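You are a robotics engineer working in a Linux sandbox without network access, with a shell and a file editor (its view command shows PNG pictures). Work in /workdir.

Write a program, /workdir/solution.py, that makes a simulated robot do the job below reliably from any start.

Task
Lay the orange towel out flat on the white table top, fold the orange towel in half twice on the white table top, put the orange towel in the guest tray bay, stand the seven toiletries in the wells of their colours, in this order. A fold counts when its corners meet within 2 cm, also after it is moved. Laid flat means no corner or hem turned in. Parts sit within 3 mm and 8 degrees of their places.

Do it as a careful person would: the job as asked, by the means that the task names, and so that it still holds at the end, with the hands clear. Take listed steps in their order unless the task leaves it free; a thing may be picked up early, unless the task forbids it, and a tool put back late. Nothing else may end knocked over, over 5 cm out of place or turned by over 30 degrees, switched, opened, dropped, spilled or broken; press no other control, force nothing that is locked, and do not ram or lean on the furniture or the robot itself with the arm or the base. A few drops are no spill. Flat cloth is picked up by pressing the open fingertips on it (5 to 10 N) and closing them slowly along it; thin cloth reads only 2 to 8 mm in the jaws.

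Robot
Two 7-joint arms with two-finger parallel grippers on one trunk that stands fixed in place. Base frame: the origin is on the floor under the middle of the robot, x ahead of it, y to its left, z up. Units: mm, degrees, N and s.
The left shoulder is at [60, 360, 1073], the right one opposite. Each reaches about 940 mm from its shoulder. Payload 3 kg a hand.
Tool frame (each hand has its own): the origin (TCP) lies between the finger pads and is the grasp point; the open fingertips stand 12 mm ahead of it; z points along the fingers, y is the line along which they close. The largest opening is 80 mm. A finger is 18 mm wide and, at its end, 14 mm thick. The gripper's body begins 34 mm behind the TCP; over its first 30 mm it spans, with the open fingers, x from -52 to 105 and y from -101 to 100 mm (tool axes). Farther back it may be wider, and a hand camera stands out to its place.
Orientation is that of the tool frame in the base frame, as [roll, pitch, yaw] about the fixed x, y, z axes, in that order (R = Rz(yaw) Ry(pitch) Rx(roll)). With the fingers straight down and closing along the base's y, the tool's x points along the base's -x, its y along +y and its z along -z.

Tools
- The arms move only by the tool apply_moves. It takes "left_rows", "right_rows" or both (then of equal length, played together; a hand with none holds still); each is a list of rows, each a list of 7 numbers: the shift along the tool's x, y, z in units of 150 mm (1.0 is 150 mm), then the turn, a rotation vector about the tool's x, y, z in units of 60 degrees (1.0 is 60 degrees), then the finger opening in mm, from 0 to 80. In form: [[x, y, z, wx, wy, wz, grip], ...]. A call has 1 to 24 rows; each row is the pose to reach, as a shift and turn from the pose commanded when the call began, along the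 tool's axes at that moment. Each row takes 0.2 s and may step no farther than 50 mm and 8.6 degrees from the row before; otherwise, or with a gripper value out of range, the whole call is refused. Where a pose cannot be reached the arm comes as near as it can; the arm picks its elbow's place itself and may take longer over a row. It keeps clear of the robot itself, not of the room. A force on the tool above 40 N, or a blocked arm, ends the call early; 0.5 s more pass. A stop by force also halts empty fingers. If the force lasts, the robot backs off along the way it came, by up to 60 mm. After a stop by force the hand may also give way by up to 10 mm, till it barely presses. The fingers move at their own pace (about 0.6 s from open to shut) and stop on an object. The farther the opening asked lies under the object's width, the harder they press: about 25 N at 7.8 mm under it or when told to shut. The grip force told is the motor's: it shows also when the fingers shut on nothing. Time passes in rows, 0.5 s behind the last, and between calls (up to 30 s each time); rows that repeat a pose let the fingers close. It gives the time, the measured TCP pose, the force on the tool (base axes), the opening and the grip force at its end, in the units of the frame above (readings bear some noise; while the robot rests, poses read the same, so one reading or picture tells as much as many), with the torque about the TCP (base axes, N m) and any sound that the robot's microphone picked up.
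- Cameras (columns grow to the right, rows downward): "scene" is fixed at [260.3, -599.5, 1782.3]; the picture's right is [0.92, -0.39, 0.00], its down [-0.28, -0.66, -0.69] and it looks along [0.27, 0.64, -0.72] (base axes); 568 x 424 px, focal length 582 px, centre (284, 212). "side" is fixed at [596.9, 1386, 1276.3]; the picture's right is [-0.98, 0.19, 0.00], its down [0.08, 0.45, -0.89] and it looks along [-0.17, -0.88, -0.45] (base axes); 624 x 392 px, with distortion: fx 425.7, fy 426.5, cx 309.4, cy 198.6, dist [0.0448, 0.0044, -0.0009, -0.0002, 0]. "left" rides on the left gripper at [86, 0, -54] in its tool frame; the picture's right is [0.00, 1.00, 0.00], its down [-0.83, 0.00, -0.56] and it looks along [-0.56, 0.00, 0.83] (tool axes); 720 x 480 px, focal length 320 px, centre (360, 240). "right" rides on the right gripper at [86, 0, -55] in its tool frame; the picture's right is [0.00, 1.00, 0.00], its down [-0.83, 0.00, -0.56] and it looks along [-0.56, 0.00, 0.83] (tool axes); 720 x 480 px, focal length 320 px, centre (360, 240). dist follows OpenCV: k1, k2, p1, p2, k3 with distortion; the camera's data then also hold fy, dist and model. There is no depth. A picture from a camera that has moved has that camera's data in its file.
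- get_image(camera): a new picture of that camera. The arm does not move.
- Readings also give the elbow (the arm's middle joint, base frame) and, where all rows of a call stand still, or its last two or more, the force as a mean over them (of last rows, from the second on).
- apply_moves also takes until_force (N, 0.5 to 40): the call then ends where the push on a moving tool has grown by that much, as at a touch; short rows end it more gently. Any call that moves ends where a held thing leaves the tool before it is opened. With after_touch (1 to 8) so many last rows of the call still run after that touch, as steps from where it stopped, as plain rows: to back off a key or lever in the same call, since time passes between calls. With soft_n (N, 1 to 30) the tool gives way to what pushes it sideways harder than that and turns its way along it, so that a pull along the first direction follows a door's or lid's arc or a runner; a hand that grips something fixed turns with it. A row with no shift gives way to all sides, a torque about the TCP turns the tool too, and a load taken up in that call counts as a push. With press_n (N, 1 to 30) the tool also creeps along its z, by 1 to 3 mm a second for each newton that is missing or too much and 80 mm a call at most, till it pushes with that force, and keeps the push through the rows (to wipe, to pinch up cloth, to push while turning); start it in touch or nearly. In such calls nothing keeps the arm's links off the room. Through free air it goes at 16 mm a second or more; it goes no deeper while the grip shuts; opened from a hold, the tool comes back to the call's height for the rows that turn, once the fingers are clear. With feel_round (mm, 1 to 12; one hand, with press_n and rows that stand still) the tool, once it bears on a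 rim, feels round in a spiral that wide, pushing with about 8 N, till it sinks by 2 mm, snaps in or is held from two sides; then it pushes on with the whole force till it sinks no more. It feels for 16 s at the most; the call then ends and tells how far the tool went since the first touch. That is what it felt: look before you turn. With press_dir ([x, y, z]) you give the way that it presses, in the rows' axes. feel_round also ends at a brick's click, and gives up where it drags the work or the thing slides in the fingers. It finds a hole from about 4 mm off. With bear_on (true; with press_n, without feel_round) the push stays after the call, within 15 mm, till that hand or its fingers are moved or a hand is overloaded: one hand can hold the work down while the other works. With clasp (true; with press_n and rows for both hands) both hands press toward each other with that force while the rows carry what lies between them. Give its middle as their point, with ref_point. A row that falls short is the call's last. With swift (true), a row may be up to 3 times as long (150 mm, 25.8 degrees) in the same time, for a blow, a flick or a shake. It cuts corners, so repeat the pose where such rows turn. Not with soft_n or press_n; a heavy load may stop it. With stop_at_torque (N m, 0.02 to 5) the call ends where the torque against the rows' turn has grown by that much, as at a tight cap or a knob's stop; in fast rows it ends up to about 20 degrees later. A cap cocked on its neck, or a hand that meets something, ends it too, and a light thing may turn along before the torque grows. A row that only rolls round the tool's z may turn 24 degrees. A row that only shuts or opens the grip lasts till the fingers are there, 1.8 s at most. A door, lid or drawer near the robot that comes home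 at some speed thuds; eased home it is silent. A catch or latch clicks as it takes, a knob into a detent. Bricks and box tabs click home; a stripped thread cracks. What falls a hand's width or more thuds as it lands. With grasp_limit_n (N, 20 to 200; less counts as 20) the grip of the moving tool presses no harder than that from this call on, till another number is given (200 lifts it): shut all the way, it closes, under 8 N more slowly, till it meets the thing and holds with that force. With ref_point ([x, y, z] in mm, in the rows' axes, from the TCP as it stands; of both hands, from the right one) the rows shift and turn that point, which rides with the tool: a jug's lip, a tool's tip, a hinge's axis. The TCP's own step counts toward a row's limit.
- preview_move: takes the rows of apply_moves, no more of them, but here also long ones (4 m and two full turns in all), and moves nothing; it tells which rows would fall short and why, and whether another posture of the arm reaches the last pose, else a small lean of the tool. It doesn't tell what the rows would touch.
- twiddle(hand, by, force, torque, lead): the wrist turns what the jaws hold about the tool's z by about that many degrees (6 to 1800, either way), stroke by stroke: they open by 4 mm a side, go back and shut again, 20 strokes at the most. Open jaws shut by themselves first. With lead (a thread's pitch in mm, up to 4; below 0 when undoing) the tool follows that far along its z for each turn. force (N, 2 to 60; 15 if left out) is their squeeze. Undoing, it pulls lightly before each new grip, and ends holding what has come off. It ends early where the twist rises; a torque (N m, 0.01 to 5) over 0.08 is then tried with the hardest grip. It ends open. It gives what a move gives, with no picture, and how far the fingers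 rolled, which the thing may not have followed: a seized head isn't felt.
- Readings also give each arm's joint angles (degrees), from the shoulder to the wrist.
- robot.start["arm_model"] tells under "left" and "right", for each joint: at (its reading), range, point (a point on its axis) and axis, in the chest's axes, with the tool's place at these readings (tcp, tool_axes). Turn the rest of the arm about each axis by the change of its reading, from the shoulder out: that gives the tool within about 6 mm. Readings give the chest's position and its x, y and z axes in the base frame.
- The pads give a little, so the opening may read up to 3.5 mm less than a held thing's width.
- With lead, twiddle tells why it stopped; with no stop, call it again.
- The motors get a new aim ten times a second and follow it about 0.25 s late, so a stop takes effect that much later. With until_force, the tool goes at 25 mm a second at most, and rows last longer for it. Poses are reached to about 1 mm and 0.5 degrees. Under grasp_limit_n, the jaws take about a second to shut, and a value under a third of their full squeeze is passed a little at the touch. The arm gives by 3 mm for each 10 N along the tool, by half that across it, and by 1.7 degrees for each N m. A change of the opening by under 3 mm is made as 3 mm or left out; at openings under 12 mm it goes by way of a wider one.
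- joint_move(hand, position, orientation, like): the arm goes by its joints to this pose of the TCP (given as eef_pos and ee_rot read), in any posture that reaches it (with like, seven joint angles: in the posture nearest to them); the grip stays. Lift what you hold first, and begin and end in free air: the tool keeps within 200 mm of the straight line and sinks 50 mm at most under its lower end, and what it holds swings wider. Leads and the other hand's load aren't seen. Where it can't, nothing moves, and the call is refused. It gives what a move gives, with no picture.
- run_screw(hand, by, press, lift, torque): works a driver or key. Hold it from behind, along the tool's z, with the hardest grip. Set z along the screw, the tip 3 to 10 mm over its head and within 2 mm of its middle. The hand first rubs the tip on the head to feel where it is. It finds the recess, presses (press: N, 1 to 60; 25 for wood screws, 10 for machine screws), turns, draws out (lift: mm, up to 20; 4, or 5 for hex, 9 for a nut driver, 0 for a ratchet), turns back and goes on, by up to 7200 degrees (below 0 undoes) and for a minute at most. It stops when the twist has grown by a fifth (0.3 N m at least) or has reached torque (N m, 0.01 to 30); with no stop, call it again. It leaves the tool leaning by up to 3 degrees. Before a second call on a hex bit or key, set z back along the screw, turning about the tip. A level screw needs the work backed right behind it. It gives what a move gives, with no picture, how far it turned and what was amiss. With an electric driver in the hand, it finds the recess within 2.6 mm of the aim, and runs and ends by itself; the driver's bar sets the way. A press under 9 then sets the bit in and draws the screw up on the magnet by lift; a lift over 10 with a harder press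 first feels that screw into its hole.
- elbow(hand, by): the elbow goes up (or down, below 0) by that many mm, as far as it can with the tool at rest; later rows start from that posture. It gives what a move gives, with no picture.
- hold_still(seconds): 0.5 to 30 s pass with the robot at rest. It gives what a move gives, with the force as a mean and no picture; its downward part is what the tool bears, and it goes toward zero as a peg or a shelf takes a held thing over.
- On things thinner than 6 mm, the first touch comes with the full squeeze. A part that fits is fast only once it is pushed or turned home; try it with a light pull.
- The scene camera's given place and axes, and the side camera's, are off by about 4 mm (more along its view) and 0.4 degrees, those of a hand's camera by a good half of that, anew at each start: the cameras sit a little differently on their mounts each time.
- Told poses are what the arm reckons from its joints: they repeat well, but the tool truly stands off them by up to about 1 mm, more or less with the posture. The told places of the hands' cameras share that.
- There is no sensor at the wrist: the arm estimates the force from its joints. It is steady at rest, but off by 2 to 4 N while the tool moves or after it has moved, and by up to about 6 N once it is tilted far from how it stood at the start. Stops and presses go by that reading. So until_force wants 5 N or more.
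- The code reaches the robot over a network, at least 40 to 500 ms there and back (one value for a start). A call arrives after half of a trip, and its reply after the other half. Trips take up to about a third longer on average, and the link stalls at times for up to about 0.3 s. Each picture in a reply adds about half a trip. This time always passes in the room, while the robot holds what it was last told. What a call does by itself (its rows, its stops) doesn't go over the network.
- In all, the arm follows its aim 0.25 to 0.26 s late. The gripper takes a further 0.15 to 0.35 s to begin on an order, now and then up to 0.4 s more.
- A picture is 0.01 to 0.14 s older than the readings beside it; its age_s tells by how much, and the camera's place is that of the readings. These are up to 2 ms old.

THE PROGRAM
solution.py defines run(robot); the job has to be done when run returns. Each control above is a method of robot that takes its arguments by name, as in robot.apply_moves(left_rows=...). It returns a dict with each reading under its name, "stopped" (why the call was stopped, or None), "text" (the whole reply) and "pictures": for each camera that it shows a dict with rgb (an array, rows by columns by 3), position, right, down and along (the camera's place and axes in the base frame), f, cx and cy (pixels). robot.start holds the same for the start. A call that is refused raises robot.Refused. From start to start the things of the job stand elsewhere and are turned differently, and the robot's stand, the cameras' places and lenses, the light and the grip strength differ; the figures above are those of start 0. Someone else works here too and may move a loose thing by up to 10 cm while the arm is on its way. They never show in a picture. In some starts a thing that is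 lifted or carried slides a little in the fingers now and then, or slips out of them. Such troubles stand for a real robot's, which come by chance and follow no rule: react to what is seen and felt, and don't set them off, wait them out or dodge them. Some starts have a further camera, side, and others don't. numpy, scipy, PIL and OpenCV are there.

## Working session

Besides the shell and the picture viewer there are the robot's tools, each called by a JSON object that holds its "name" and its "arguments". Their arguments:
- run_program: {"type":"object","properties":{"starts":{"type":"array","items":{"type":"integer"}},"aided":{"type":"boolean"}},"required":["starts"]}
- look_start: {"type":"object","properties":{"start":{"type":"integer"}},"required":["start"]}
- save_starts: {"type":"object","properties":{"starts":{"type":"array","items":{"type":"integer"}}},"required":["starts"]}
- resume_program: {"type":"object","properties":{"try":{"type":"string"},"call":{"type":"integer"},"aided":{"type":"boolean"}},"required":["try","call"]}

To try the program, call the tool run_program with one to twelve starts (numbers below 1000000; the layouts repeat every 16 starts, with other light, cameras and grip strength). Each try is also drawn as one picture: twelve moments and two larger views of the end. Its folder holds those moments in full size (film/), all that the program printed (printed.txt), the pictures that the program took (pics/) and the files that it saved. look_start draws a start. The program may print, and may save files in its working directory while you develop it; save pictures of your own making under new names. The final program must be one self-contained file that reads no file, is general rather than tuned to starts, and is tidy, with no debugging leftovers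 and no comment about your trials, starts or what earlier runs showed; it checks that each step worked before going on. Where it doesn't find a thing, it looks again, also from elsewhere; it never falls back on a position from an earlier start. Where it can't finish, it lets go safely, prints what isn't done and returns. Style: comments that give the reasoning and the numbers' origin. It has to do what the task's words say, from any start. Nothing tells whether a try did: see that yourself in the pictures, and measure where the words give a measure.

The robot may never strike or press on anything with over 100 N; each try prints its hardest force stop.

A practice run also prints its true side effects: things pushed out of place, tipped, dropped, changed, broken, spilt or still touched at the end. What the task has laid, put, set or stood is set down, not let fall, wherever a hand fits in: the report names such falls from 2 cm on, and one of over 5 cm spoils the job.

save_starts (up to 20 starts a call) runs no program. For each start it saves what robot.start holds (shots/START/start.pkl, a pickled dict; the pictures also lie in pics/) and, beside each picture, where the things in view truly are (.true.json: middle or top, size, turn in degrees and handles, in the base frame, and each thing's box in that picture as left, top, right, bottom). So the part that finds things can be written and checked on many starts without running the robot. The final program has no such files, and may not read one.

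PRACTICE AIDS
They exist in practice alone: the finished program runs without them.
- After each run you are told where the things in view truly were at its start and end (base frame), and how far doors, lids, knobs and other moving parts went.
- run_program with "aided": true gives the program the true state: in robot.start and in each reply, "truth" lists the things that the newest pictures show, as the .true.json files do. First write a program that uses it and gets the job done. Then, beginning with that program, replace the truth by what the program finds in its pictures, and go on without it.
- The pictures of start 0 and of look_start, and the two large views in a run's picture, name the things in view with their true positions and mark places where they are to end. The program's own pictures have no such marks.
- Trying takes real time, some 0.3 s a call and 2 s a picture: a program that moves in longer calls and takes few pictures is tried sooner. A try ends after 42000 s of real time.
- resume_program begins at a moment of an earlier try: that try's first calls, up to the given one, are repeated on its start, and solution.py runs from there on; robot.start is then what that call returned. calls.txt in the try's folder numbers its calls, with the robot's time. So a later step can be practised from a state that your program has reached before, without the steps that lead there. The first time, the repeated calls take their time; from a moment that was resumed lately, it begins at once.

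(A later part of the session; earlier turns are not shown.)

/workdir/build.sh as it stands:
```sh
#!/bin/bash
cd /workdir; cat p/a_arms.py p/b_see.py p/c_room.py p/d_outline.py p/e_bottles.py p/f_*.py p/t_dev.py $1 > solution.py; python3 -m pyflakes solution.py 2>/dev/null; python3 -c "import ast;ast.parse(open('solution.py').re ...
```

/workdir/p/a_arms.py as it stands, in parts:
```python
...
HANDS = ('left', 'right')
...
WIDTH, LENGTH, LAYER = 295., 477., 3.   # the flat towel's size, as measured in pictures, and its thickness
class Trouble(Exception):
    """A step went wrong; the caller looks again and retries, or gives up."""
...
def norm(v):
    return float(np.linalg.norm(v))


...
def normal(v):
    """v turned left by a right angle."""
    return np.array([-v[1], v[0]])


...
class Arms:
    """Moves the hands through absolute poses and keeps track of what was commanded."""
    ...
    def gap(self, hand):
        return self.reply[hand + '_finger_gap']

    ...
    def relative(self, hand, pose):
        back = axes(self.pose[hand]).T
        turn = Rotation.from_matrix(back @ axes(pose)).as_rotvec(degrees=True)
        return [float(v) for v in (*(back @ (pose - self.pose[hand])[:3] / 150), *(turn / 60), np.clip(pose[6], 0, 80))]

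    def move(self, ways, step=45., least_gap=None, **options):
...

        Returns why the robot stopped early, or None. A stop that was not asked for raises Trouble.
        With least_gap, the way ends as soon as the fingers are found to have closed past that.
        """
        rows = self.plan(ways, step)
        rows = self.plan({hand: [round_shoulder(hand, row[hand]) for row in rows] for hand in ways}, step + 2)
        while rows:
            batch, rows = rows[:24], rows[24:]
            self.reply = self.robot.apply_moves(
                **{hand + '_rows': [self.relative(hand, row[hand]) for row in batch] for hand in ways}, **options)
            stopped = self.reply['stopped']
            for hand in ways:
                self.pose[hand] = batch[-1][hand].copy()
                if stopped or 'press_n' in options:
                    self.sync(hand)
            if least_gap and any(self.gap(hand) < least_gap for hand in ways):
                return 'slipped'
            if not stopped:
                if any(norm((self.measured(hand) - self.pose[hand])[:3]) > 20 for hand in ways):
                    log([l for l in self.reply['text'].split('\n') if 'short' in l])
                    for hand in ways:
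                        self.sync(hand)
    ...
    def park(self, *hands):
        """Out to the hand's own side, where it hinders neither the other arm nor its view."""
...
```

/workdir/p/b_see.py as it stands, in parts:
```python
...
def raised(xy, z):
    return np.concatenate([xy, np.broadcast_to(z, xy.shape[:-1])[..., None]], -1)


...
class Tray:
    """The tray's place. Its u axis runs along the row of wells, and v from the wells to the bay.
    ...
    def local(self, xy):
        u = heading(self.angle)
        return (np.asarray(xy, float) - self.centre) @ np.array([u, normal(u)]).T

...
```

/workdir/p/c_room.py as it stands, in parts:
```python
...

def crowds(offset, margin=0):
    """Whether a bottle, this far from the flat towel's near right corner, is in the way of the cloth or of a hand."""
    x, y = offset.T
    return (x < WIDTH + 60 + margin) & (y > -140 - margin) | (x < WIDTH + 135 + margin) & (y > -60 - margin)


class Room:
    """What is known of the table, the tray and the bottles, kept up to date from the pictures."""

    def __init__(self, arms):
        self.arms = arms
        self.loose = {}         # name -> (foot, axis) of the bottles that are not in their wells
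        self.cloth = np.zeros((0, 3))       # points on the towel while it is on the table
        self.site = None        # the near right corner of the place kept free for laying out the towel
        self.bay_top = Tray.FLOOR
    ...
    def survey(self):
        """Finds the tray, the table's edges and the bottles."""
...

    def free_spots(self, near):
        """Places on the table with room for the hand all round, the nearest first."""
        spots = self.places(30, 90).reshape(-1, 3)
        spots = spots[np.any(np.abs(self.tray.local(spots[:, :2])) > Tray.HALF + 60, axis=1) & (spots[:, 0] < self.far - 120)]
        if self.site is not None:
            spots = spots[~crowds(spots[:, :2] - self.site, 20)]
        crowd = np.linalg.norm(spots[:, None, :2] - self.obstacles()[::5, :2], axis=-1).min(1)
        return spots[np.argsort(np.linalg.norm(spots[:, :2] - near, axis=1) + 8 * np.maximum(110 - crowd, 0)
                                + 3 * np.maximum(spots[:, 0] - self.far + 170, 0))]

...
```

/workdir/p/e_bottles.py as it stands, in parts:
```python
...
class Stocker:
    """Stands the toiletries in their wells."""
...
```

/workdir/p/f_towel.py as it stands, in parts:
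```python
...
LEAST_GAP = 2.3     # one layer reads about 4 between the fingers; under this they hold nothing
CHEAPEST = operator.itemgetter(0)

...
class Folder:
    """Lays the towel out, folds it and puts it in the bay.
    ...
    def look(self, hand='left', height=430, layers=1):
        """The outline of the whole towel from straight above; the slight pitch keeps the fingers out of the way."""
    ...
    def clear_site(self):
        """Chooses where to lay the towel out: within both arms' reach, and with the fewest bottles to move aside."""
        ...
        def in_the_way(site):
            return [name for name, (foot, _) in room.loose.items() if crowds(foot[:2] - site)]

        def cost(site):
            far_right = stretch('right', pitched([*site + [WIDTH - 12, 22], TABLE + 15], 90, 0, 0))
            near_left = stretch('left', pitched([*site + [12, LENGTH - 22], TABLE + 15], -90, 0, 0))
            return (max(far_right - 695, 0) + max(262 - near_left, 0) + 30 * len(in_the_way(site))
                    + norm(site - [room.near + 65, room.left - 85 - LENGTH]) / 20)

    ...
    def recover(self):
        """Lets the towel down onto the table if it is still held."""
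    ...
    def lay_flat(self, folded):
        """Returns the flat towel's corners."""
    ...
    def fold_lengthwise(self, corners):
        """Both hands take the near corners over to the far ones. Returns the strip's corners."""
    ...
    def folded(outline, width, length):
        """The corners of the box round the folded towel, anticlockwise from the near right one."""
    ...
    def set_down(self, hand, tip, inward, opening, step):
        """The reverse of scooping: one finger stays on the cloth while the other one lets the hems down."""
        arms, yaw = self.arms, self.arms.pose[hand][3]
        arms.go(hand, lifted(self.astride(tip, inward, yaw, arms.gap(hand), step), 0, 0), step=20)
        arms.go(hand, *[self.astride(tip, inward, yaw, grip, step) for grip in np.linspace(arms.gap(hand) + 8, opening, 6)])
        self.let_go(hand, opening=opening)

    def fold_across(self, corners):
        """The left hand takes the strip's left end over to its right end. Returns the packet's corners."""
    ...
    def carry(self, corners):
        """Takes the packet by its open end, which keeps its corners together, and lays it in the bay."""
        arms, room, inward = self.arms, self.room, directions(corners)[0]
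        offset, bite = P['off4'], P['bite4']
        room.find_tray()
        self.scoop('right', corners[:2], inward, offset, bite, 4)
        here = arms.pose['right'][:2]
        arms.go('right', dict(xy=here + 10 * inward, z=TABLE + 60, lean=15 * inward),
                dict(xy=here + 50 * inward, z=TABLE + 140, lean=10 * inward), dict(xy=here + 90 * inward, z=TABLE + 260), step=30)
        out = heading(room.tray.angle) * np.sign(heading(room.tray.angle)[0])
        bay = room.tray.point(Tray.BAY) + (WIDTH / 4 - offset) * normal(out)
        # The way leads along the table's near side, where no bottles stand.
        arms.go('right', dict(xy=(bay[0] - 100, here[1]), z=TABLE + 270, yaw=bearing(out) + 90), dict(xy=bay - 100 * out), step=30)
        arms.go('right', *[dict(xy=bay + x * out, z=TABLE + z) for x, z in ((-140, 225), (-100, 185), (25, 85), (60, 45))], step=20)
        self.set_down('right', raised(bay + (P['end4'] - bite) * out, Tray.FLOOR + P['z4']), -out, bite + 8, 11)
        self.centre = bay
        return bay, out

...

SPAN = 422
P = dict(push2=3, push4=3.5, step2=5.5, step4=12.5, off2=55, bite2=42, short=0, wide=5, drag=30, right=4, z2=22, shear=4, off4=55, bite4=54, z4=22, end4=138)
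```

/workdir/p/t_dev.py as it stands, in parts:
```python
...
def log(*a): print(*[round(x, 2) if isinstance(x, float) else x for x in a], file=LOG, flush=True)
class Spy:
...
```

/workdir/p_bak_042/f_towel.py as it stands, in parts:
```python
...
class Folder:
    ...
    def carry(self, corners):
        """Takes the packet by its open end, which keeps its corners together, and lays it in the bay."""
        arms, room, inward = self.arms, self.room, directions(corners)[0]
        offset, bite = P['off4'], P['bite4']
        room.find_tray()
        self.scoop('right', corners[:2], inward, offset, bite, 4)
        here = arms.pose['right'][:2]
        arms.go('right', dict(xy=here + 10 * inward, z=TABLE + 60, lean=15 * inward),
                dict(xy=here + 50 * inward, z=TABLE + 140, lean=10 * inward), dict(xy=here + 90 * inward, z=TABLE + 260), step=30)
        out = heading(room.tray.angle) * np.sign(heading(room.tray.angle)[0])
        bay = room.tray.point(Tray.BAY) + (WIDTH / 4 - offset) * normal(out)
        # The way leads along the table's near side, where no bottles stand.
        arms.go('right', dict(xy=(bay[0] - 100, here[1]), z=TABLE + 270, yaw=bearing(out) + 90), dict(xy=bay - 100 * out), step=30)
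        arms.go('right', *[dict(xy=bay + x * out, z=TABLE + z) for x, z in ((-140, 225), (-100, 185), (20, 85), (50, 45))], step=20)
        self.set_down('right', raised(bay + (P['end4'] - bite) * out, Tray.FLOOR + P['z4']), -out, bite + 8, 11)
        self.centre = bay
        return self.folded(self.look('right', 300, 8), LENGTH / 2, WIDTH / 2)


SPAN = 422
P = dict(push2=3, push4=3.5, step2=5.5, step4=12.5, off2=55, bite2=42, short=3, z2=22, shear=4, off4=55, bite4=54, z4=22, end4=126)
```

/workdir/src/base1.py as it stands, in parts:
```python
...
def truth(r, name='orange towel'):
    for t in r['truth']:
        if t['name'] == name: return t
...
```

{"name": "run_program", "arguments": {"starts": [64,65,66,67,68,69,70,71,72,73], "aided": true}}

```text
start 64: the program ran to its end; ended at 380 s after 157 calls; force stops 0; side effects: none; picture: runs/044_start64/film.png
truly, at the start (base frame, mm): orange towel middle [484.0, 465.0, 763.0], its own corners [[431.0, 429.0, 743.0], [515.0, 356.0, 743.0], [553.0, 605.0, 744.0], [407.0, 439.0, 764.0]], 25% lying open; white table top top [565.0, 340.0, 740.0], turned -90.0 degrees; guest tray bay top [440.0, 82.0, 746.0], turned -90.0 degrees; green shampoo miniature middle [745.0, 290.0, 782.0], turned -40.0 degrees; yellow conditioner miniature middle [667.0, 104.0, 782.0], turned -113.0 degrees; blue shower gel miniature middle [776.0, 357.0, 777.0], turned -121.0 degrees; pink body lotion miniature middle [739.0, -56.0, 777.0], turned 66.0 degrees; purple bath foam miniature middle [757.0, 182.0, 785.0], turned 69.0 degrees; white hand wash miniature middle [750.0, 7.0, 779.0], turned 64.0 degrees; red face cream pot middle [652.0, -20.0, 765.0], turned -83.0 degrees
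truly, at the end (base frame, mm): orange towel middle [441.0, 88.0, 760.0], its own corners [[568.0, 145.0, 753.0], [560.0, 142.0, 749.0], [543.0, 155.0, 771.0], [560.0, 151.0, 759.0]], 26% lying open; white table top top [565.0, 340.0, 740.0], turned -90.0 degrees; guest tray bay top [442.0, 82.0, 746.0], turned -90.0 degrees; green shampoo miniature middle [745.0, 290.0, 782.0], turned -40.0 degrees; yellow conditioner miniature middle [667.0, 104.0, 782.0], turned -113.0 degrees; blue shower gel miniature middle [776.0, 357.0, 777.0], turned -121.0 degrees; pink body lotion miniature middle [739.0, -56.0, 777.0], turned 66.0 degrees; purple bath foam miniature middle [757.0, 182.0, 785.0], turned 69.0 degrees; white hand wash miniature middle [750.0, 7.0, 779.0], turned 64.0 degrees; red face cream pot middle [652.0, -20.0, 765.0], turned -83.0 degrees; bamboo guest tray middle [442.0, 50.0, 753.0], turned -90.0 degrees
flat 97 245 0.97; fold1 119 298 [3, 7]; fold2 139 339 14; bay 153 370 16; drag 157 379 27;

start 65: the program ran to its end; ended at 305 s after 125 calls; force stops 0; side effects: none; picture: runs/044_start65/film.png
truly, at the start (base frame, mm): orange towel middle [577.0, 56.0, 762.0], its own corners [[526.0, 19.0, 743.0], [616.0, -50.0, 744.0], [628.0, 205.0, 744.0], [507.0, 12.0, 760.0]], 25% lying open; white table top top [665.0, -60.0, 740.0], turned -90.0 degrees; guest tray bay top [540.0, -318.0, 746.0], turned -90.0 degrees; green shampoo miniature middle [824.0, -285.0, 782.0], turned -127.0 degrees; yellow conditioner miniature middle [835.0, -74.0, 782.0], turned 84.0 degrees; blue shower gel miniature middle [728.0, -164.0, 777.0], turned 76.0 degrees; pink body lotion miniature middle [848.0, -455.0, 777.0], turned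 170.0 degrees; purple bath foam miniature middle [841.0, -349.0, 785.0], turned -29.0 degrees; white hand wash miniature middle [888.0, -296.0, 779.0], turned -32.0 degrees; red face cream pot middle [749.0, -223.0, 765.0], turned 104.0 degrees; bamboo guest tray middle [540.0, -350.0, 753.0], turned -90.0 degrees; hand towel middle [932.0, -105.0, 965.0], its own corners [[937.0, -246.0, 828.0], [944.0, 35.0, 835.0], [924.0, 27.0, 853.0], [924.0, -244.0, 859.0]], 8% lying open
truly, at the end (base frame, mm): orange towel middle [542.0, -309.0, 759.0], its own corners [[670.0, -258.0, 755.0], [675.0, -262.0, 749.0], [645.0, -240.0, 768.0], [659.0, -253.0, 764.0]], 27% lying open; white table top top [665.0, -60.0, 740.0], turned -90.0 degrees; guest tray bay top [541.0, -318.0, 746.0], turned -90.0 degrees; green shampoo miniature middle [824.0, -285.0, 782.0], turned -127.0 degrees; yellow conditioner miniature middle [835.0, -74.0, 782.0], turned 84.0 degrees; blue shower gel miniature middle [728.0, -164.0, 777.0], turned 76.0 degrees; pink body lotion miniature middle [848.0, -455.0, 777.0], turned 170.0 degrees; purple bath foam miniature middle [841.0, -349.0, 785.0], turned -29.0 degrees; white hand wash miniature middle [888.0, -296.0, 779.0], turned -32.0 degrees; red face cream pot middle [749.0, -223.0, 765.0], turned 104.0 degrees; bamboo guest tray middle [541.0, -350.0, 753.0], turned -90.0 degrees; folded pyjama top middle [587.0, 693.0, 771.0], turned -89.0 degrees; folded pyjama top middle [590.0, 698.0, 750.0], turned -91.0 degrees
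flat 74 179 1.0; fold1 92 224 [3, 8]; fold2 108 262 16; bay 121 296 19; drag 125 305 37;

start 66: the program ran to its end; ended at 305 s after 125 calls; force stops 0; side effects: none; picture: runs/044_start66/film.png
truly, at the start (base frame, mm): orange towel middle [484.0, 142.0, 763.0], its own corners [[437.0, 98.0, 743.0], [525.0, 34.0, 745.0], [534.0, 290.0, 744.0], [413.0, 103.0, 769.0]], 25% lying open; white table top top [565.0, 40.0, 740.0], turned -90.0 degrees; guest tray bay top [440.0, -218.0, 746.0], turned -90.0 degrees; green shampoo miniature middle [712.0, 6.0, 782.0], turned -133.0 degrees; yellow conditioner miniature middle [801.0, -186.0, 782.0], turned 49.0 degrees; blue shower gel miniature middle [690.0, -220.0, 777.0], turned 156.0 degrees; pink body lotion miniature middle [605.0, -490.0, 777.0], turned 99.0 degrees; purple bath foam miniature middle [830.0, -397.0, 785.0], turned -3.0 degrees; white hand wash miniature middle [547.0, -37.0, 779.0], turned -98.0 degrees; red face cream pot middle [719.0, -88.0, 765.0], turned -110.0 degrees; bamboo guest tray middle [440.0, -250.0, 753.0], turned -90.0 degrees; hand towel middle [832.0, -6.0, 965.0], its own corners [[837.0, -146.0, 828.0], [844.0, 135.0, 835.0], [824.0, 127.0, 853.0], [824.0, -144.0, 859.0]], 8% lying open
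truly, at the end (base frame, mm): orange towel middle [447.0, -211.0, 759.0], its own corners [[571.0, -158.0, 755.0], [571.0, -158.0, 749.0], [556.0, -152.0, 773.0], [574.0, -156.0, 760.0]], 25% lying open; white table top top [565.0, 40.0, 740.0], turned -90.0 degrees; guest tray bay top [444.0, -218.0, 746.0], turned -90.0 degrees; green shampoo miniature middle [712.0, 6.0, 782.0], turned -133.0 degrees; yellow conditioner miniature middle [801.0, -186.0, 782.0], turned 49.0 degrees; blue shower gel miniature middle [690.0, -220.0, 777.0], turned 156.0 degrees; pink body lotion miniature middle [605.0, -490.0, 777.0], turned 99.0 degrees; purple bath foam miniature middle [830.0, -397.0, 785.0], turned -3.0 degrees; white hand wash miniature middle [547.0, -37.0, 779.0], turned -98.0 degrees; red face cream pot middle [719.0, -88.0, 765.0], turned -110.0 degrees; bamboo guest tray middle [444.0, -250.0, 753.0], turned -90.0 degrees; folded pyjama top middle [487.0, 793.0, 771.0], turned -89.0 degrees; folded pyjama top middle [490.0, 798.0, 750.0], turned -91.0 degrees
flat 70 186 1.0; fold1 92 230 [4, 11]; fold2 108 264 10; bay 121 296 15; drag 125 305 18;

start 67: the program ran to its end; ended at 331 s after 137 calls; force stops 0; side effects: none; picture: runs/044_start67/film.png
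truly, at the start (base frame, mm): orange towel middle [516.0, 138.0, 760.0], its own corners [[472.0, 92.0, 743.0], [566.0, 33.0, 743.0], [570.0, 287.0, 744.0], [370.0, 145.0, 743.0]], 28% lying open; white table top top [665.0, -60.0, 740.0], turned -90.0 degrees; guest tray bay top [540.0, -318.0, 746.0], turned -90.0 degrees; green shampoo miniature middle [726.0, -159.0, 782.0], turned -86.0 degrees; yellow conditioner miniature middle [851.0, -419.0, 782.0], turned 165.0 degrees; blue shower gel miniature middle [804.0, -509.0, 777.0], turned 176.0 degrees; pink body lotion miniature middle [779.0, -266.0, 777.0], turned 24.0 degrees; purple bath foam miniature middle [597.0, -134.0, 785.0], turned -25.0 degrees; white hand wash miniature middle [806.0, 4.0, 779.0], turned 126.0 degrees; red face cream pot middle [760.0, -107.0, 765.0], turned -13.0 degrees; hand towel middle [932.0, -105.0, 965.0], its own corners [[937.0, -246.0, 828.0], [944.0, 35.0, 835.0], [924.0, 27.0, 853.0], [924.0, -244.0, 859.0]], 8% lying open
truly, at the end (base frame, mm): orange towel middle [539.0, -311.0, 759.0], its own corners [[667.0, -250.0, 754.0], [668.0, -255.0, 749.0], [644.0, -246.0, 769.0], [655.0, -250.0, 766.0]], 26% lying open; white table top top [665.0, -60.0, 740.0], turned -90.0 degrees; guest tray bay top [541.0, -318.0, 746.0], turned -90.0 degrees; green shampoo miniature middle [726.0, -159.0, 782.0], turned -86.0 degrees; yellow conditioner miniature middle [851.0, -419.0, 782.0], turned 165.0 degrees; blue shower gel miniature middle [804.0, -509.0, 777.0], turned 176.0 degrees; pink body lotion miniature middle [779.0, -266.0, 777.0], turned 24.0 degrees; purple bath foam miniature middle [597.0, -134.0, 785.0], turned -25.0 degrees; white hand wash miniature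 middle [806.0, 4.0, 779.0], turned 126.0 degrees; red face cream pot middle [760.0, -107.0, 765.0], turned -13.0 degrees; bamboo guest tray middle [541.0, -350.0, 753.0], turned -90.0 degrees; folded pyjama top middle [587.0, 693.0, 771.0], turned -89.0 degrees; folded pyjama top middle [590.0, 698.0, 750.0], turned -91.0 degrees
flat 81 211 0.99; fold1 99 247 [0, 9]; fold2 119 288 9; bay 133 321 7; drag 137 331 26;

start 68: the program ran to its end; ended at 347 s after 142 calls; force stops 0; side effects: none; picture: runs/044_start68/film.png
truly, at the start (base frame, mm): orange towel middle [546.0, 115.0, 761.0], its own corners [[492.0, 69.0, 743.0], [594.0, 17.0, 743.0], [601.0, 267.0, 744.0], [427.0, 85.0, 743.0]], 27% lying open; white table top top [615.0, -10.0, 740.0], turned -90.0 degrees; guest tray bay top [490.0, -268.0, 746.0], turned -90.0 degrees; green shampoo miniature middle [695.0, -14.0, 782.0], turned -179.0 degrees; yellow conditioner miniature middle [671.0, -111.0, 782.0], turned 55.0 degrees; blue shower gel miniature middle [787.0, -310.0, 777.0], turned 160.0 degrees; pink body lotion miniature middle [589.0, -523.0, 777.0], turned 6.0 degrees; purple bath foam miniature middle [720.0, 46.0, 785.0], turned 2.0 degrees; white hand wash miniature middle [787.0, 59.0, 779.0], turned -153.0 degrees; red face cream pot middle [775.0, -203.0, 765.0], turned -80.0 degrees; bamboo guest tray middle [490.0, -300.0, 753.0], turned -90.0 degrees; hand towel middle [882.0, -56.0, 965.0], its own corners [[887.0, -196.0, 828.0], [894.0, 85.0, 835.0], [874.0, 77.0, 853.0], [874.0, -194.0, 859.0]], 8% lying open
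truly, at the end (base frame, mm): orange towel middle [495.0, -266.0, 759.0], its own corners [[619.0, -214.0, 756.0], [633.0, -213.0, 749.0], [603.0, -201.0, 775.0], [608.0, -206.0, 764.0]], 27% lying open; white table top top [615.0, -10.0, 740.0], turned -90.0 degrees; guest tray bay top [493.0, -268.0, 746.0], turned -90.0 degrees; green shampoo miniature middle [735.0, -38.0, 782.0], turned -129.0 degrees; yellow conditioner miniature middle [671.0, -111.0, 782.0], turned 55.0 degrees; blue shower gel miniature middle [787.0, -310.0, 777.0], turned 160.0 degrees; pink body lotion miniature middle [589.0, -523.0, 777.0], turned 6.0 degrees; purple bath foam miniature middle [795.0, 201.0, 785.0], turned -17.0 degrees; white hand wash miniature middle [787.0, 59.0, 779.0], turned -153.0 degrees; red face cream pot middle [775.0, -203.0, 765.0], turned -80.0 degrees; bamboo guest tray middle [493.0, -300.0, 753.0], turned -90.0 degrees; folded pyjama top middle [537.0, 743.0, 771.0], turned -89.0 degrees; folded pyjama top middle [540.0, 748.0, 750.0], turned -91.0 degrees
flat 91 224 0.97; fold1 109 270 [11, 17]; fold2 125 306 13; bay 138 339 7; drag 142 347 32;

start 69: the program ran to its end; ended at 344 s after 134 calls; force stops 0; side effects: none; picture: runs/044_start69/film.png
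truly, at the start (base frame, mm): orange towel middle [497.0, 103.0, 764.0], its own corners [[428.0, 78.0, 743.0], [514.0, -4.0, 743.0], [567.0, 233.0, 743.0], [391.0, 95.0, 743.0]], 24% lying open; white table top top [565.0, 40.0, 740.0], turned -90.0 degrees; guest tray bay top [440.0, -218.0, 746.0], turned -90.0 degrees; green shampoo miniature middle [753.0, -338.0, 782.0], turned -30.0 degrees; yellow conditioner miniature middle [803.0, -104.0, 782.0], turned -153.0 degrees; blue shower gel miniature middle [732.0, 40.0, 777.0], turned 66.0 degrees; pink body lotion miniature middle [702.0, -224.0, 777.0], turned -154.0 degrees; purple bath foam miniature middle [773.0, -182.0, 785.0], turned -51.0 degrees; white hand wash miniature middle [596.0, -59.0, 779.0], turned -47.0 degrees; red face cream pot middle [818.0, -257.0, 765.0], turned 159.0 degrees; bamboo guest tray middle [440.0, -250.0, 753.0], turned -90.0 degrees; hand towel middle [832.0, -6.0, 965.0], its own corners [[837.0, -146.0, 828.0], [844.0, 134.0, 835.0], [824.0, 126.0, 853.0], [824.0, -144.0, 859.0]], 8% lying open
truly, at the end (base frame, mm): orange towel middle [450.0, -212.0, 759.0], its own corners [[573.0, -158.0, 756.0], [580.0, -157.0, 749.0], [561.0, -152.0, 772.0], [578.0, -159.0, 762.0]], 26% lying open; white table top top [565.0, 40.0, 740.0], turned -90.0 degrees; guest tray bay top [444.0, -218.0, 746.0], turned -90.0 degrees; green shampoo miniature middle [753.0, -338.0, 782.0], turned -30.0 degrees; yellow conditioner miniature middle [803.0, -104.0, 782.0], turned -153.0 degrees; blue shower gel miniature middle [732.0, 40.0, 777.0], turned 66.0 degrees; pink body lotion miniature middle [702.0, -224.0, 777.0], turned -154.0 degrees; purple bath foam miniature middle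 [773.0, -182.0, 785.0], turned -51.0 degrees; white hand wash miniature middle [596.0, -59.0, 779.0], turned -47.0 degrees; red face cream pot middle [818.0, -257.0, 765.0], turned 159.0 degrees; bamboo guest tray middle [444.0, -250.0, 753.0], turned -90.0 degrees; folded pyjama top middle [487.0, 793.0, 771.0], turned -89.0 degrees; folded pyjama top middle [490.0, 797.0, 750.0], turned -91.0 degrees
flat 79 226 1.0; fold1 101 269 [4, 12]; fold2 117 304 8; bay 130 335 11; drag 134 344 20;

start 70: the program ran to its end; ended at 349 s after 125 calls; force stops 0; side effects: none; picture: runs/044_start70/film.png
truly, at the start (base frame, mm): orange towel middle [567.0, 155.0, 758.0], its own corners [[503.0, 119.0, 743.0], [579.0, 35.0, 743.0], [664.0, 288.0, 744.0], [428.0, 244.0, 744.0]], 32% lying open; white table top top [665.0, -60.0, 740.0], turned -90.0 degrees; guest tray bay top [540.0, -318.0, 746.0], turned -90.0 degrees; green shampoo miniature middle [929.0, -421.0, 782.0], turned -33.0 degrees; yellow conditioner miniature middle [826.0, -351.0, 782.0], turned 142.0 degrees; blue shower gel miniature middle [820.0, -219.0, 777.0], turned -80.0 degrees; pink body lotion miniature middle [745.0, -366.0, 777.0], turned 168.0 degrees; purple bath foam miniature middle [738.0, -484.0, 785.0], turned -38.0 degrees; white hand wash miniature middle [706.0, -134.0, 779.0], turned -15.0 degrees; red face cream pot middle [831.0, -423.0, 765.0], turned 140.0 degrees; bamboo guest tray middle [540.0, -350.0, 753.0], turned -90.0 degrees
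truly, at the end (base frame, mm): orange towel middle [540.0, -309.0, 759.0], its own corners [[669.0, -249.0, 749.0], [667.0, -261.0, 757.0], [657.0, -249.0, 759.0], [648.0, -247.0, 768.0]], 26% lying open; white table top top [665.0, -60.0, 740.0], turned -90.0 degrees; guest tray bay top [542.0, -318.0, 746.0], turned -90.0 degrees; green shampoo miniature middle [929.0, -421.0, 782.0], turned -33.0 degrees; yellow conditioner miniature middle [826.0, -351.0, 782.0], turned 142.0 degrees; blue shower gel miniature middle [820.0, -219.0, 777.0], turned -80.0 degrees; pink body lotion miniature middle [745.0, -366.0, 777.0], turned 168.0 degrees; purple bath foam miniature middle [738.0, -484.0, 785.0], turned -38.0 degrees; white hand wash miniature middle [706.0, -134.0, 779.0], turned -15.0 degrees; red face cream pot middle [831.0, -423.0, 765.0], turned 140.0 degrees; bamboo guest tray middle [542.0, -350.0, 753.0], turned -90.0 degrees; folded pyjama top middle [587.0, 693.0, 771.0], turned -89.0 degrees; folded pyjama top middle [590.0, 698.0, 750.0], turned -91.0 degrees
flat 73 209 0.99; fold1 91 257 [12, 13]; fold2 108 300 13; bay 121 338 18; drag 125 348 24;

start 71: the program ran to its end; ended at 330 s after 120 calls; force stops 0; side effects: none; picture: runs/044_start71/film.png
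truly, at the start (base frame, mm): orange towel middle [614.0, 132.0, 762.0], its own corners [[567.0, 91.0, 743.0], [654.0, 28.0, 746.0], [674.0, 274.0, 744.0], [499.0, 113.0, 747.0]], 25% lying open; white table top top [665.0, 40.0, 740.0], turned -90.0 degrees; guest tray bay top [540.0, -218.0, 746.0], turned -90.0 degrees; green shampoo miniature middle [776.0, -479.0, 782.0], turned 21.0 degrees; yellow conditioner miniature middle [830.0, -80.0, 782.0], turned -157.0 degrees; blue shower gel miniature middle [708.0, -464.0, 777.0], turned -96.0 degrees; pink body lotion miniature middle [887.0, -230.0, 777.0], turned -93.0 degrees; purple bath foam miniature middle [627.0, -34.0, 785.0], turned -129.0 degrees; white hand wash miniature middle [833.0, -169.0, 779.0], turned 66.0 degrees; red face cream pot middle [844.0, -293.0, 765.0], turned 17.0 degrees; bamboo guest tray middle [540.0, -250.0, 753.0], turned -90.0 degrees; hand towel middle [932.0, -5.0, 965.0], its own corners [[937.0, -146.0, 828.0], [944.0, 135.0, 835.0], [924.0, 127.0, 853.0], [924.0, -144.0, 859.0]], 8% lying open
truly, at the end (base frame, mm): orange towel middle [533.0, -214.0, 761.0], its own corners [[670.0, -161.0, 749.0], [460.0, -279.0, 754.0], [660.0, -157.0, 762.0], [675.0, -158.0, 755.0]], 26% lying open; white table top top [665.0, 40.0, 740.0], turned -90.0 degrees; guest tray bay top [544.0, -218.0, 746.0], turned -90.0 degrees; green shampoo miniature middle [776.0, -479.0, 782.0], turned 21.0 degrees; yellow conditioner miniature middle [830.0, -80.0, 782.0], turned -157.0 degrees; blue shower gel miniature middle [708.0, -464.0, 777.0], turned -96.0 degrees; pink body lotion miniature middle [887.0, -230.0, 777.0], turned -93.0 degrees; purple bath foam miniature middle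 [627.0, -34.0, 785.0], turned -129.0 degrees; white hand wash miniature middle [833.0, -169.0, 779.0], turned 66.0 degrees; red face cream pot middle [844.0, -293.0, 765.0], turned 17.0 degrees; bamboo guest tray middle [544.0, -250.0, 753.0], turned -90.0 degrees; folded pyjama top middle [587.0, 793.0, 771.0], turned -89.0 degrees; folded pyjama top middle [590.0, 798.0, 750.0], turned -91.0 degrees
flat 69 206 0.98; fold1 87 250 [2, 10]; fold2 103 287 10; bay 116 321 255; drag 120 330 247;

start 72: the program ran to its end; ended at 715 s after 255 calls; force stops 0; side effects: none; picture: runs/044_start72/film.png
truly, at the start (base frame, mm): orange towel middle [489.0, 142.0, 761.0], its own corners [[402.0, 111.0, 743.0], [507.0, 34.0, 743.0], [617.0, 247.0, 743.0], [377.0, 255.0, 744.0]], 28% lying open; white table top top [615.0, -60.0, 740.0], turned -90.0 degrees; guest tray bay top [490.0, -318.0, 746.0], turned -90.0 degrees; green shampoo miniature middle [695.0, -290.0, 782.0], turned 138.0 degrees; yellow conditioner miniature middle [801.0, -334.0, 782.0], turned -166.0 degrees; blue shower gel miniature middle [737.0, -470.0, 777.0], turned 0.0 degrees; pink body lotion miniature middle [712.0, -64.0, 777.0], turned 33.0 degrees; purple bath foam miniature middle [696.0, -402.0, 785.0], turned 43.0 degrees; white hand wash miniature middle [754.0, 17.0, 779.0], turned -45.0 degrees; red face cream pot middle [862.0, -495.0, 765.0], turned 133.0 degrees; bamboo guest tray middle [490.0, -350.0, 753.0], turned -90.0 degrees
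truly, at the end (base frame, mm): orange towel middle [467.0, 260.0, 743.0], its own corners [[619.0, 26.0, 743.0], [323.0, 22.0, 745.0], [324.0, 500.0, 744.0], [620.0, 495.0, 743.0]], 99% lying open; white table top top [615.0, -60.0, 740.0], turned -90.0 degrees; guest tray bay top [490.0, -318.0, 746.0], turned -90.0 degrees; green shampoo miniature middle [695.0, -290.0, 782.0], turned 138.0 degrees; yellow conditioner miniature middle [801.0, -334.0, 782.0], turned -166.0 degrees; blue shower gel miniature middle [737.0, -470.0, 777.0], turned 0.0 degrees; pink body lotion miniature middle [712.0, -64.0, 777.0], turned 33.0 degrees; purple bath foam miniature middle [696.0, -402.0, 785.0], turned 43.0 degrees; white hand wash miniature middle [754.0, 17.0, 779.0], turned -45.0 degrees; red face cream pot middle [862.0, -495.0, 765.0], turned 133.0 degrees; folded pyjama top middle [537.0, 693.0, 771.0], turned -89.0 degrees; folded pyjama top middle [540.0, 698.0, 750.0], turned -91.0 degrees; hand towel middle [882.0, -106.0, 965.0], its own corners [[887.0, -246.0, 828.0], [894.0, 35.0, 835.0], [874.0, 27.0, 853.0], [874.0, -244.0, 859.0]], 8% lying open; bamboo guest tray middle [490.0, -350.0, 753.0], turned -90.0 degrees
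fail 255 715 559; FAIL Trouble('the towel could not be laid flat')

start 73: the program ran to its end; ended at 224 s after 91 calls; force stops 0; side effects: none; picture: runs/044_start73/film.png
truly, at the start (base frame, mm): orange towel middle [511.0, 182.0, 760.0], its own corners [[444.0, 150.0, 743.0], [528.0, 68.0, 743.0], [594.0, 318.0, 744.0], [397.0, 205.0, 769.0]], 28% lying open; white table top top [615.0, -10.0, 740.0], turned -90.0 degrees; guest tray bay top [490.0, -268.0, 746.0], turned -90.0 degrees; green shampoo miniature middle [718.0, -147.0, 782.0], turned 12.0 degrees; yellow conditioner miniature middle [623.0, -101.0, 782.0], turned 28.0 degrees; blue shower gel miniature middle [706.0, -87.0, 777.0], turned 73.0 degrees; pink body lotion miniature middle [783.0, -281.0, 777.0], turned -7.0 degrees; purple bath foam miniature middle [753.0, -488.0, 785.0], turned 145.0 degrees; white hand wash miniature middle [695.0, -252.0, 779.0], turned -70.0 degrees; red face cream pot middle [791.0, -223.0, 765.0], turned 129.0 degrees; hand towel middle [882.0, -56.0, 965.0], its own corners [[887.0, -196.0, 828.0], [894.0, 85.0, 835.0], [874.0, 77.0, 853.0], [874.0, -194.0, 859.0]], 8% lying open
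truly, at the end (base frame, mm): orange towel middle [492.0, -260.0, 760.0], its own corners [[623.0, -209.0, 756.0], [629.0, -206.0, 749.0], [597.0, -194.0, 772.0], [605.0, -202.0, 765.0]], 26% lying open; white table top top [615.0, -10.0, 740.0], turned -90.0 degrees; guest tray bay top [491.0, -268.0, 746.0], turned -90.0 degrees; green shampoo miniature middle [718.0, -147.0, 782.0], turned 12.0 degrees; yellow conditioner miniature middle [623.0, -101.0, 782.0], turned 28.0 degrees; blue shower gel miniature middle [706.0, -87.0, 777.0], turned 73.0 degrees; pink body lotion miniature middle [783.0, -281.0, 777.0], turned -7.0 degrees; purple bath foam miniature middle [753.0, -488.0, 785.0], turned 145.0 degrees; white hand wash miniature middle [708.0, -252.0, 779.0], turned -69.0 degrees; red face cream pot middle [791.0, -223.0, 765.0], turned 129.0 degrees; bamboo guest tray middle [491.0, -300.0, 753.0], turned -90.0 degrees; folded pyjama top middle [537.0, 743.0, 771.0], turned -89.0 degrees; folded pyjama top middle [540.0, 748.0, 750.0], turned -91.0 degrees
flat 37 95 0.98; fold1 58 141 [13, 18]; fold2 74 180 14; bay 87 215 8; drag 91 224 34;
```

```bash
cd /workdir; python3 st.py 044
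```

```text
044/64 flat@97 f1@119 R(+2 -2) L(+0 -7) | fold2@139 (+3 +0)(+3 +5)(+3 -9) =14 | bay@153 (+9 -1)(+16 +4)(+4 -2) =16 | drag@157 (+8 -3)(+0 -9)(-17 -13) =27 gap 15.0 12.2
044/65 flat@74 f1@92 R(+1 +3) L(-7 -4) | fold2@108 (+3 -2)(-2 +5)(+8 -8) =16 | bay@121 (+4 -3)(-6 +10)(+9 -2) =19 | drag@125 (+4 -5)(+9 -16)(+22 -30) =37 gap 13.1 11.5
044/66 flat@70 f1@92 R(-1 +4) L(+4 -10) | fold2@108 (+2 -4)(+3 +0)(+0 -10) =10 | bay@121 (+0 +3)(-4 +14)(-1 +4) =15 | drag@125 (+0 +0)(+2 +3)(+6 -15) =18 gap 12.2 11.1
044/67 flat@81 f1@99 R(+0 +0) L(+4 -8) | fold2@119 (+3 -1)(+3 -3)(+0 -9) =9 | bay@133 (+3 +5)(-1 +7)(+0 +2) =7 | drag@137 (+5 -1)(+5 -13)(+9 -24) =26 gap 12.3 11.2
      / the fingers missed the towel
044/68 flat@91 f1@109 R(-9 +7) L(-2 -17) | fold2@125 (-3 -7)(+1 -12)(+2 -13) =13 | bay@138 (-5 -5)(-1 -6)(+1 -4) =7 | drag@142 (-1 -14)(+7 -25)(+12 -30) =32 gap 10.7 10.4
      / the fingers missed the towel
044/69 flat@79 f1@101 R(-3 +3) L(+3 -12) | fold2@117 (-1 -4)(-1 +1)(-1 -7) =8 | bay@130 (-1 -1)(-5 +9)(-4 +3) =11 | drag@134 (-1 -7)(-2 -2)(+5 -19) =20 gap 13.6 12.2
044/70 flat@73 f1@91 R(-12 -1) L(+5 -12) | fold2@108 (-12 +1)(-1 -5)(-6 -5) =13 | bay@121 (-17 +5)(-5 +7)(-9 +6) =18 | drag@125 (-12 -2)(+0 -12)(+2 -21) =24 gap 11.9 10.7
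044/71 flat@69 f1@87 R(-2 +1) L(+5 -9) | fold2@103 (+1 +0)(+2 +5)(-2 -4) =10 | bay@116 (+115 +218)(+114 +228)(+112 +219) =255 | drag@120 (+118 +210)(+121 +215)(+122 +200) =247 gap 10.5 9.7
044/72  gap
      / the towel could not be laid flat
044/73 flat@37 f1@58 R(-12 +6) L(+3 -18) | fold2@74 (-5 -6)(-1 -14)(-5 -12) =14 | bay@87 (-3 -5)(+0 -8)(+1 -8) =8 | drag@91 (-3 -6)(+4 -24)(+12 -32) =34 gap 12.2 11.5
```

```bash
cd /workdir && grep -E "^site|sides|outline" runs/044_start72/log.txt | cut -c1-200 | tail -8; grep -h "^site" runs/044_start72/log.txt; for s in 67 68; do grep -B9 "TROUBLE" runs/044_start$s/log.txt | cut -c1-200; echo; done; grep "TRUTH white" runs/044_start73/log.txt -B3 | cut -c1-200 | tail -8
```

```text
   outline [463.9 260.3] area 1.01 True [([322.0, 22.0], 96, 1.4), ([618.0, 24.0], 86, 1.3), ([619.0, 498.0], 82, 2.5), ([322.0, 502.0], 88, 1.0)]
   sides [296.5 473.7 297.4 479.5] area 1.01
   outline [467.2 254. ] area 1.0 True [([311.0, 24.0], 96, 2.0), ([605.0, 14.0], 93, 1.4), ([607.0, 496.0], 88, 1.5), ([314.0, 492.0], 81, 2.0)]
   sides [293.6 482.3 293.  467.9] area 1.0
   outline [465.1 261.2] area 1.0 True [([324.0, 23.0], 97, 1.5), ([618.0, 26.0], 90, 1.7), ([620.0, 499.0], 83, 1.7), ([323.0, 501.0], 91, 1.1)]
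   sides [293.7 473.5 297.  478.4] area 1.0
   outline [467.3 254.1] area 0.99 True [([311.0, 25.0], 95, 1.9), ([605.0, 14.0], 92, 1.4), ([608.0, 495.0], 91, 1.9), ([317.0, 493.0], 81, 1.5)]
   sides [294.1 480.3 291.2 468.1] area 0.99
site [320.3  21.8] []
[16] get_i 1s t=None {'camera': 'left'} 
   outline [517.3 150.6] area 0.29 True [([369.0, 145.0], 98, 1.1), ([400.0, 125.0], 113, 7.2), ([627.0, 176.0], 87, 6.8), ([571.0, 288.0], 86, 0.9)]
[17] apply 2s t=33.2  L [389.3 160.1 889.4] [-180.    0. -114.] F [ 0.5 -1.3  0. ] gap 50.1 [ 18  -7  14 159   3  28  95] 
[18] apply 5s t=34.8  L [388.9 160.3 769.2] [ 180.    0. -114.] F [-0.9 -0.1  1.5] gap 50.1 [ 28  18   2 156  -7   6 102] 
     TRUTH [[472, 92, 743], [566, 33, 743], [570, 287, 744], [368, 147, 743]] 0.29 811.0
[19] apply 8s t=36.4 {'until_force': 6} L [389.7 160.1 761.7] [-180.    0. -114.] F [-1.2 -0.8  3.7] gap 50.1 [ 30  19   0 156  -3   5 100] row 5 (left hand): the force on the tool changed by as much 
[20] apply 9s t=37.5 {'press_n': 7} L [389.9 159.9 761.1] [-180.    0. -114.] F [-2.1 -0.2  5.7] gap 49.9 [ 30  20   0 156  -3   5 100] 
[21] apply 36s t=45.5 {'press_n': 7} L [391.4 159.6 760.5] [-180.    0. -114.] F [ 1.9 -3.1  7.1] gap 0.0 [ 30  20   1 156  -3   5  99] 
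     TRUTH [[472, 92, 743], [566, 33, 743], [570, 287, 744], [348, 164, 744]] 0.3 809.0
TROUBLE the fingers missed the towel

   outline [551.3 125.8] area 0.28 True [([441.0, 81.0], 61, 9.8), ([484.0, 30.0], 108, 7.7), ([660.0, 161.0], 80, 8.0), ([601.0, 269.0], 83, 1.3)]
[46] apply 2s t=84.2  L [607.9 244.3 890.2] [-180.   -0.  136.] F [-0.2 -0.4 -1. ] gap 49.6 [  4  17   8 125  -4  38 -30] 
[47] apply 4s t=85.8  L [609.  244.3 769.2] [-180.    0.  136.] F [ 1.8 -0.1 -0.6] gap 49.6 [  6  33   6 123  -7  24 -28] 
     TRUTH [[492, 69, 743], [594, 17, 743], [601, 268, 743], [403, 108, 743]] 0.28 809.0
[48] apply 8s t=87.5 {'until_force': 6} L [609.2 244.2 759.8] [-180.    0.  136.] F [0.6 0.5 2.2] gap 49.6 [  6  35   6 122  -7  23 -28] row 5 (left hand): the force on the tool changed by as much as 
     TRUTH [[492, 69, 743], [594, 17, 743], [600, 266, 743], [403, 108, 743]] 0.28 809.0
[49] apply 6s t=88.7 {'press_n': 7} L [609.4 244.4 758.8] [-180.    0.  135.] F [-0.8  0.8  6.7] gap 49.6 [  6  35   6 122  -7  23 -28] 
[50] apply 14s t=91.3 {'press_n': 7} L [609.3 244.  758.7] [-180.    0.  136.] F [ 0.5 -0.5  7.9] gap 0.0 [  6  35   6 122  -7  23 -28] 
     TRUTH [[492, 69, 743], [594, 17, 743], [618, 280, 744], [399, 143, 743]] 0.3 809.0
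TROUBLE the fingers missed the towel

     TRUTH [[601, -213, 783], [611, -218, 766], [567, -209, 809], [583, -204, 801]] 0.23 809.0
     TRUTH white hand wash miniature [708.0, -252.0, 779.0] 0
[86] apply 16s t=213.2  R [ 604.2 -248.8  774.3] [171.   0. -90.] F [-5.3 -0.9  2.5] gap 61.4 [ 24  34 -12 118  15  38 -89] 
     TRUTH [[624, -209, 755], [629, -206, 749], [617, -204, 784], [620, -206, 771]] 0.25 801.0
     TRUTH white hand wash miniature [718.0, -253.0, 781.0] 15
[87] apply 9s t=214.8  R [ 605.2 -249.2  860. ] [172.   0. -90.] F [ 0.3 -1.2 -0.5] gap 62.1 [ 27  24 -16 119  12  46 -87] 
     TRUTH [[624, -209, 755], [629, -206, 749], [621, -205, 780], [621, -206, 769]] 0.25 800.0
     TRUTH white hand wash miniature [708.0, -252.0, 779.0] 0
```

```bash
cd /workdir && python3 - <<'EOF'
def sub(f, a, b, n=1):
    s=open(f).read(); assert s.count(a)>=1, (f,a); open(f,'w').write(s.replace(a,b,n))
f='p/f_towel.py'
s=open(f).read()
a=s.index("        self.set_down('right', raised(bay + (P['end4']"); b=s.index('SPAN = 422')
s=s[:a]+'''        whole = arms.gap('right') > FOUR_LAYERS
        self.set_down('right', raised(bay + (P['end4'] - bite) * out, Tray.FLOOR + P['z4']), -out, bite + 8, 11)
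        self.centre = bay
        if not whole:
            raise Trouble('a layer slipped from the fingers')
        outline = self.look('right', 300, 7)
        self.folded(outline, LENGTH / 2, WIDTH / 2)
        log('   over rim', (np.abs(room.tray.local(outline.contour) - Tray.BAY) - Tray.BAY_HALF).max(0))
        if np.max(np.abs(room.tray.local(outline.contour) - Tray.BAY) - Tray.BAY_HALF) > 8:
            raise Trouble('the towel lies on the rim of the bay')

    def run(self):
        """A fold can't be mended, so after any mishap the towel is laid out anew."""
        for attempt in range(5):
            try:
                self.look()
                self.clear_site()
                self.carry(self.fold_across(self.fold_lengthwise(self.lay_flat(folded=attempt > 0))))
                self.room.site, self.room.bay_top = None, Tray.FLOOR + 6 * LAYER
                return
            except Trouble as trouble:
                print(f'Starting over, since {trouble}.'); log('TROUBLE', trouble)
                self.recover()
        raise Trouble('the towel is not lying folded in the bay')


# ---------------------------------------------------------------- the job

def run(robot):
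    room = Room(Arms(robot))
    stocker = Stocker(room)
    try:
        room.survey()
        for worker in (Folder(room, stocker), stocker):
            try:
                worker.run()
            except Trouble as trouble:
                print(f'Not done: {trouble}.')
                with contextlib.suppress(Trouble):
                    worker.recover()
    except Trouble as trouble:
        print(f'Nothing is done: {trouble}.')
    for hand in HANDS:
        with contextlib.suppress(Trouble):
            room.arms.park(hand)


'''+s[b:]
s=s.replace("end4=138","end4=126").replace(" drag=30,","").replace("((-140, 225), (-100, 185), (25, 85), (60, 45))","((-140, 225), (-100, 185), (20, 85), (50, 45))")
s=s.replace("(WIDTH / 4 - offset) * normal(out)","(WIDTH / 4 - offset - 5) * normal(out)")
s=s.replace("CHEAPEST = ","FOUR_LAYERS = 10.6  # four layers read 11 to 13, three read 8 to 10\nCHEAPEST = ",1)
s=s.replace("if crowds(foot[:2] - site)]","if room.crowds(foot[:2], site)]")
s=s.replace("return (max(far_right - 695, 0) + max(262 - near_left, 0) + 30 * len(in_the_way(site))","return (max(far_right - 695, 0) + 8 * max(262 - near_left, 0) + 30 * len(in_the_way(site))")
open(f,'w').write(s)
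f='p/c_room.py'
s=open(f).read()
a=s.index('def crowds('); b=s.index('class Room:')
s=s[:a]+s[b:]
s=s.replace('''    def free_spots(self, near):''','''    def crowds(self, xy, site, margin=0):
        """Whether a bottle here is in the way of the towel, laid out from this site, or of the hands that work on it."""
        x, y = (xy - site).T - margin * np.array([1, -1]).reshape(2, *[1] * (xy.ndim - 1))
        beyond, beside = np.abs(self.tray.local(xy) - Tray.BAY - [0, 14]).T - margin    # from where it is let go in the bay
        return (x < WIDTH + 60) & (y > -140) | (x < WIDTH + 135) & (y > -60) | (beyond < 250) & (beside < 68)

    def free_spots(self, near):''')
s=s.replace("        x, y = (xy - site).T - margin * np.array([1, -1]).reshape(2, *[1] * (xy.ndim - 1))\n","        x, y = (xy - site + [-margin, margin]).T\n")
s=s.replace("~crowds(spots[:, :2] - self.site, 20)","~self.crowds(spots[:, :2], self.site, 20)")
open(f,'w').write(s)
sub('p/a_arms.py','''            self.reply = self.robot.apply_moves(
                **{hand + '_rows': [self.relative(hand, row[hand]) for row in batch] for hand in ways}, **options)
''','''            try:
                self.reply = self.robot.apply_moves(
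                    **{hand + '_rows': [self.relative(hand, row[hand]) for row in batch] for hand in ways}, **options)
            except self.robot.Refused as refusal:
                raise Trouble(f'a move was refused: {refusal}') from refusal
''')
EOF
cat > p/t_full.py <<'EOF'
def spread_of(tag):
    T = SPY[0].truth.get('orange towel')
    if T is None: return log('STAGE', tag, SPY[0].n)
    K = np.array(T['own_corners'], float)
    d = np.linalg.norm(K[:, None, :2] - K[None, :, :2], axis=-1); d = np.sort(d[np.triu_indices(4, 1)]).round().astype(int).tolist()
    log('RESULT', tag, SPY[0].n, 0, T['lies_open'] if tag == 'flat' else d[:2] if tag == 'fold1' else d[-1], K.astype(int).tolist())
def hook(name, tag):
    f = getattr(Folder, name)
    def g(*a, **k):
        try: r = f(*a, **k)
        except Trouble:
            spread_of('bay' if tag == 'bay' else 'fail'); raise
        spread_of(tag); return r
    setattr(Folder, name, g)
for name, tag in (('lay_flat', 'flat'), ('fold_lengthwise', 'fold1'), ('fold_across', 'fold2'), ('carry', 'bay')): hook(name, tag)
final_run = run
def run(robot):
    SPY[0] = Spy(robot)
    try: final_run(SPY[0])
    except Exception as e:
        log(traceback.format_exc()); print('CRASH', repr(e))
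EOF
./build.sh p/t_full.py
```

```text
(no output)
```

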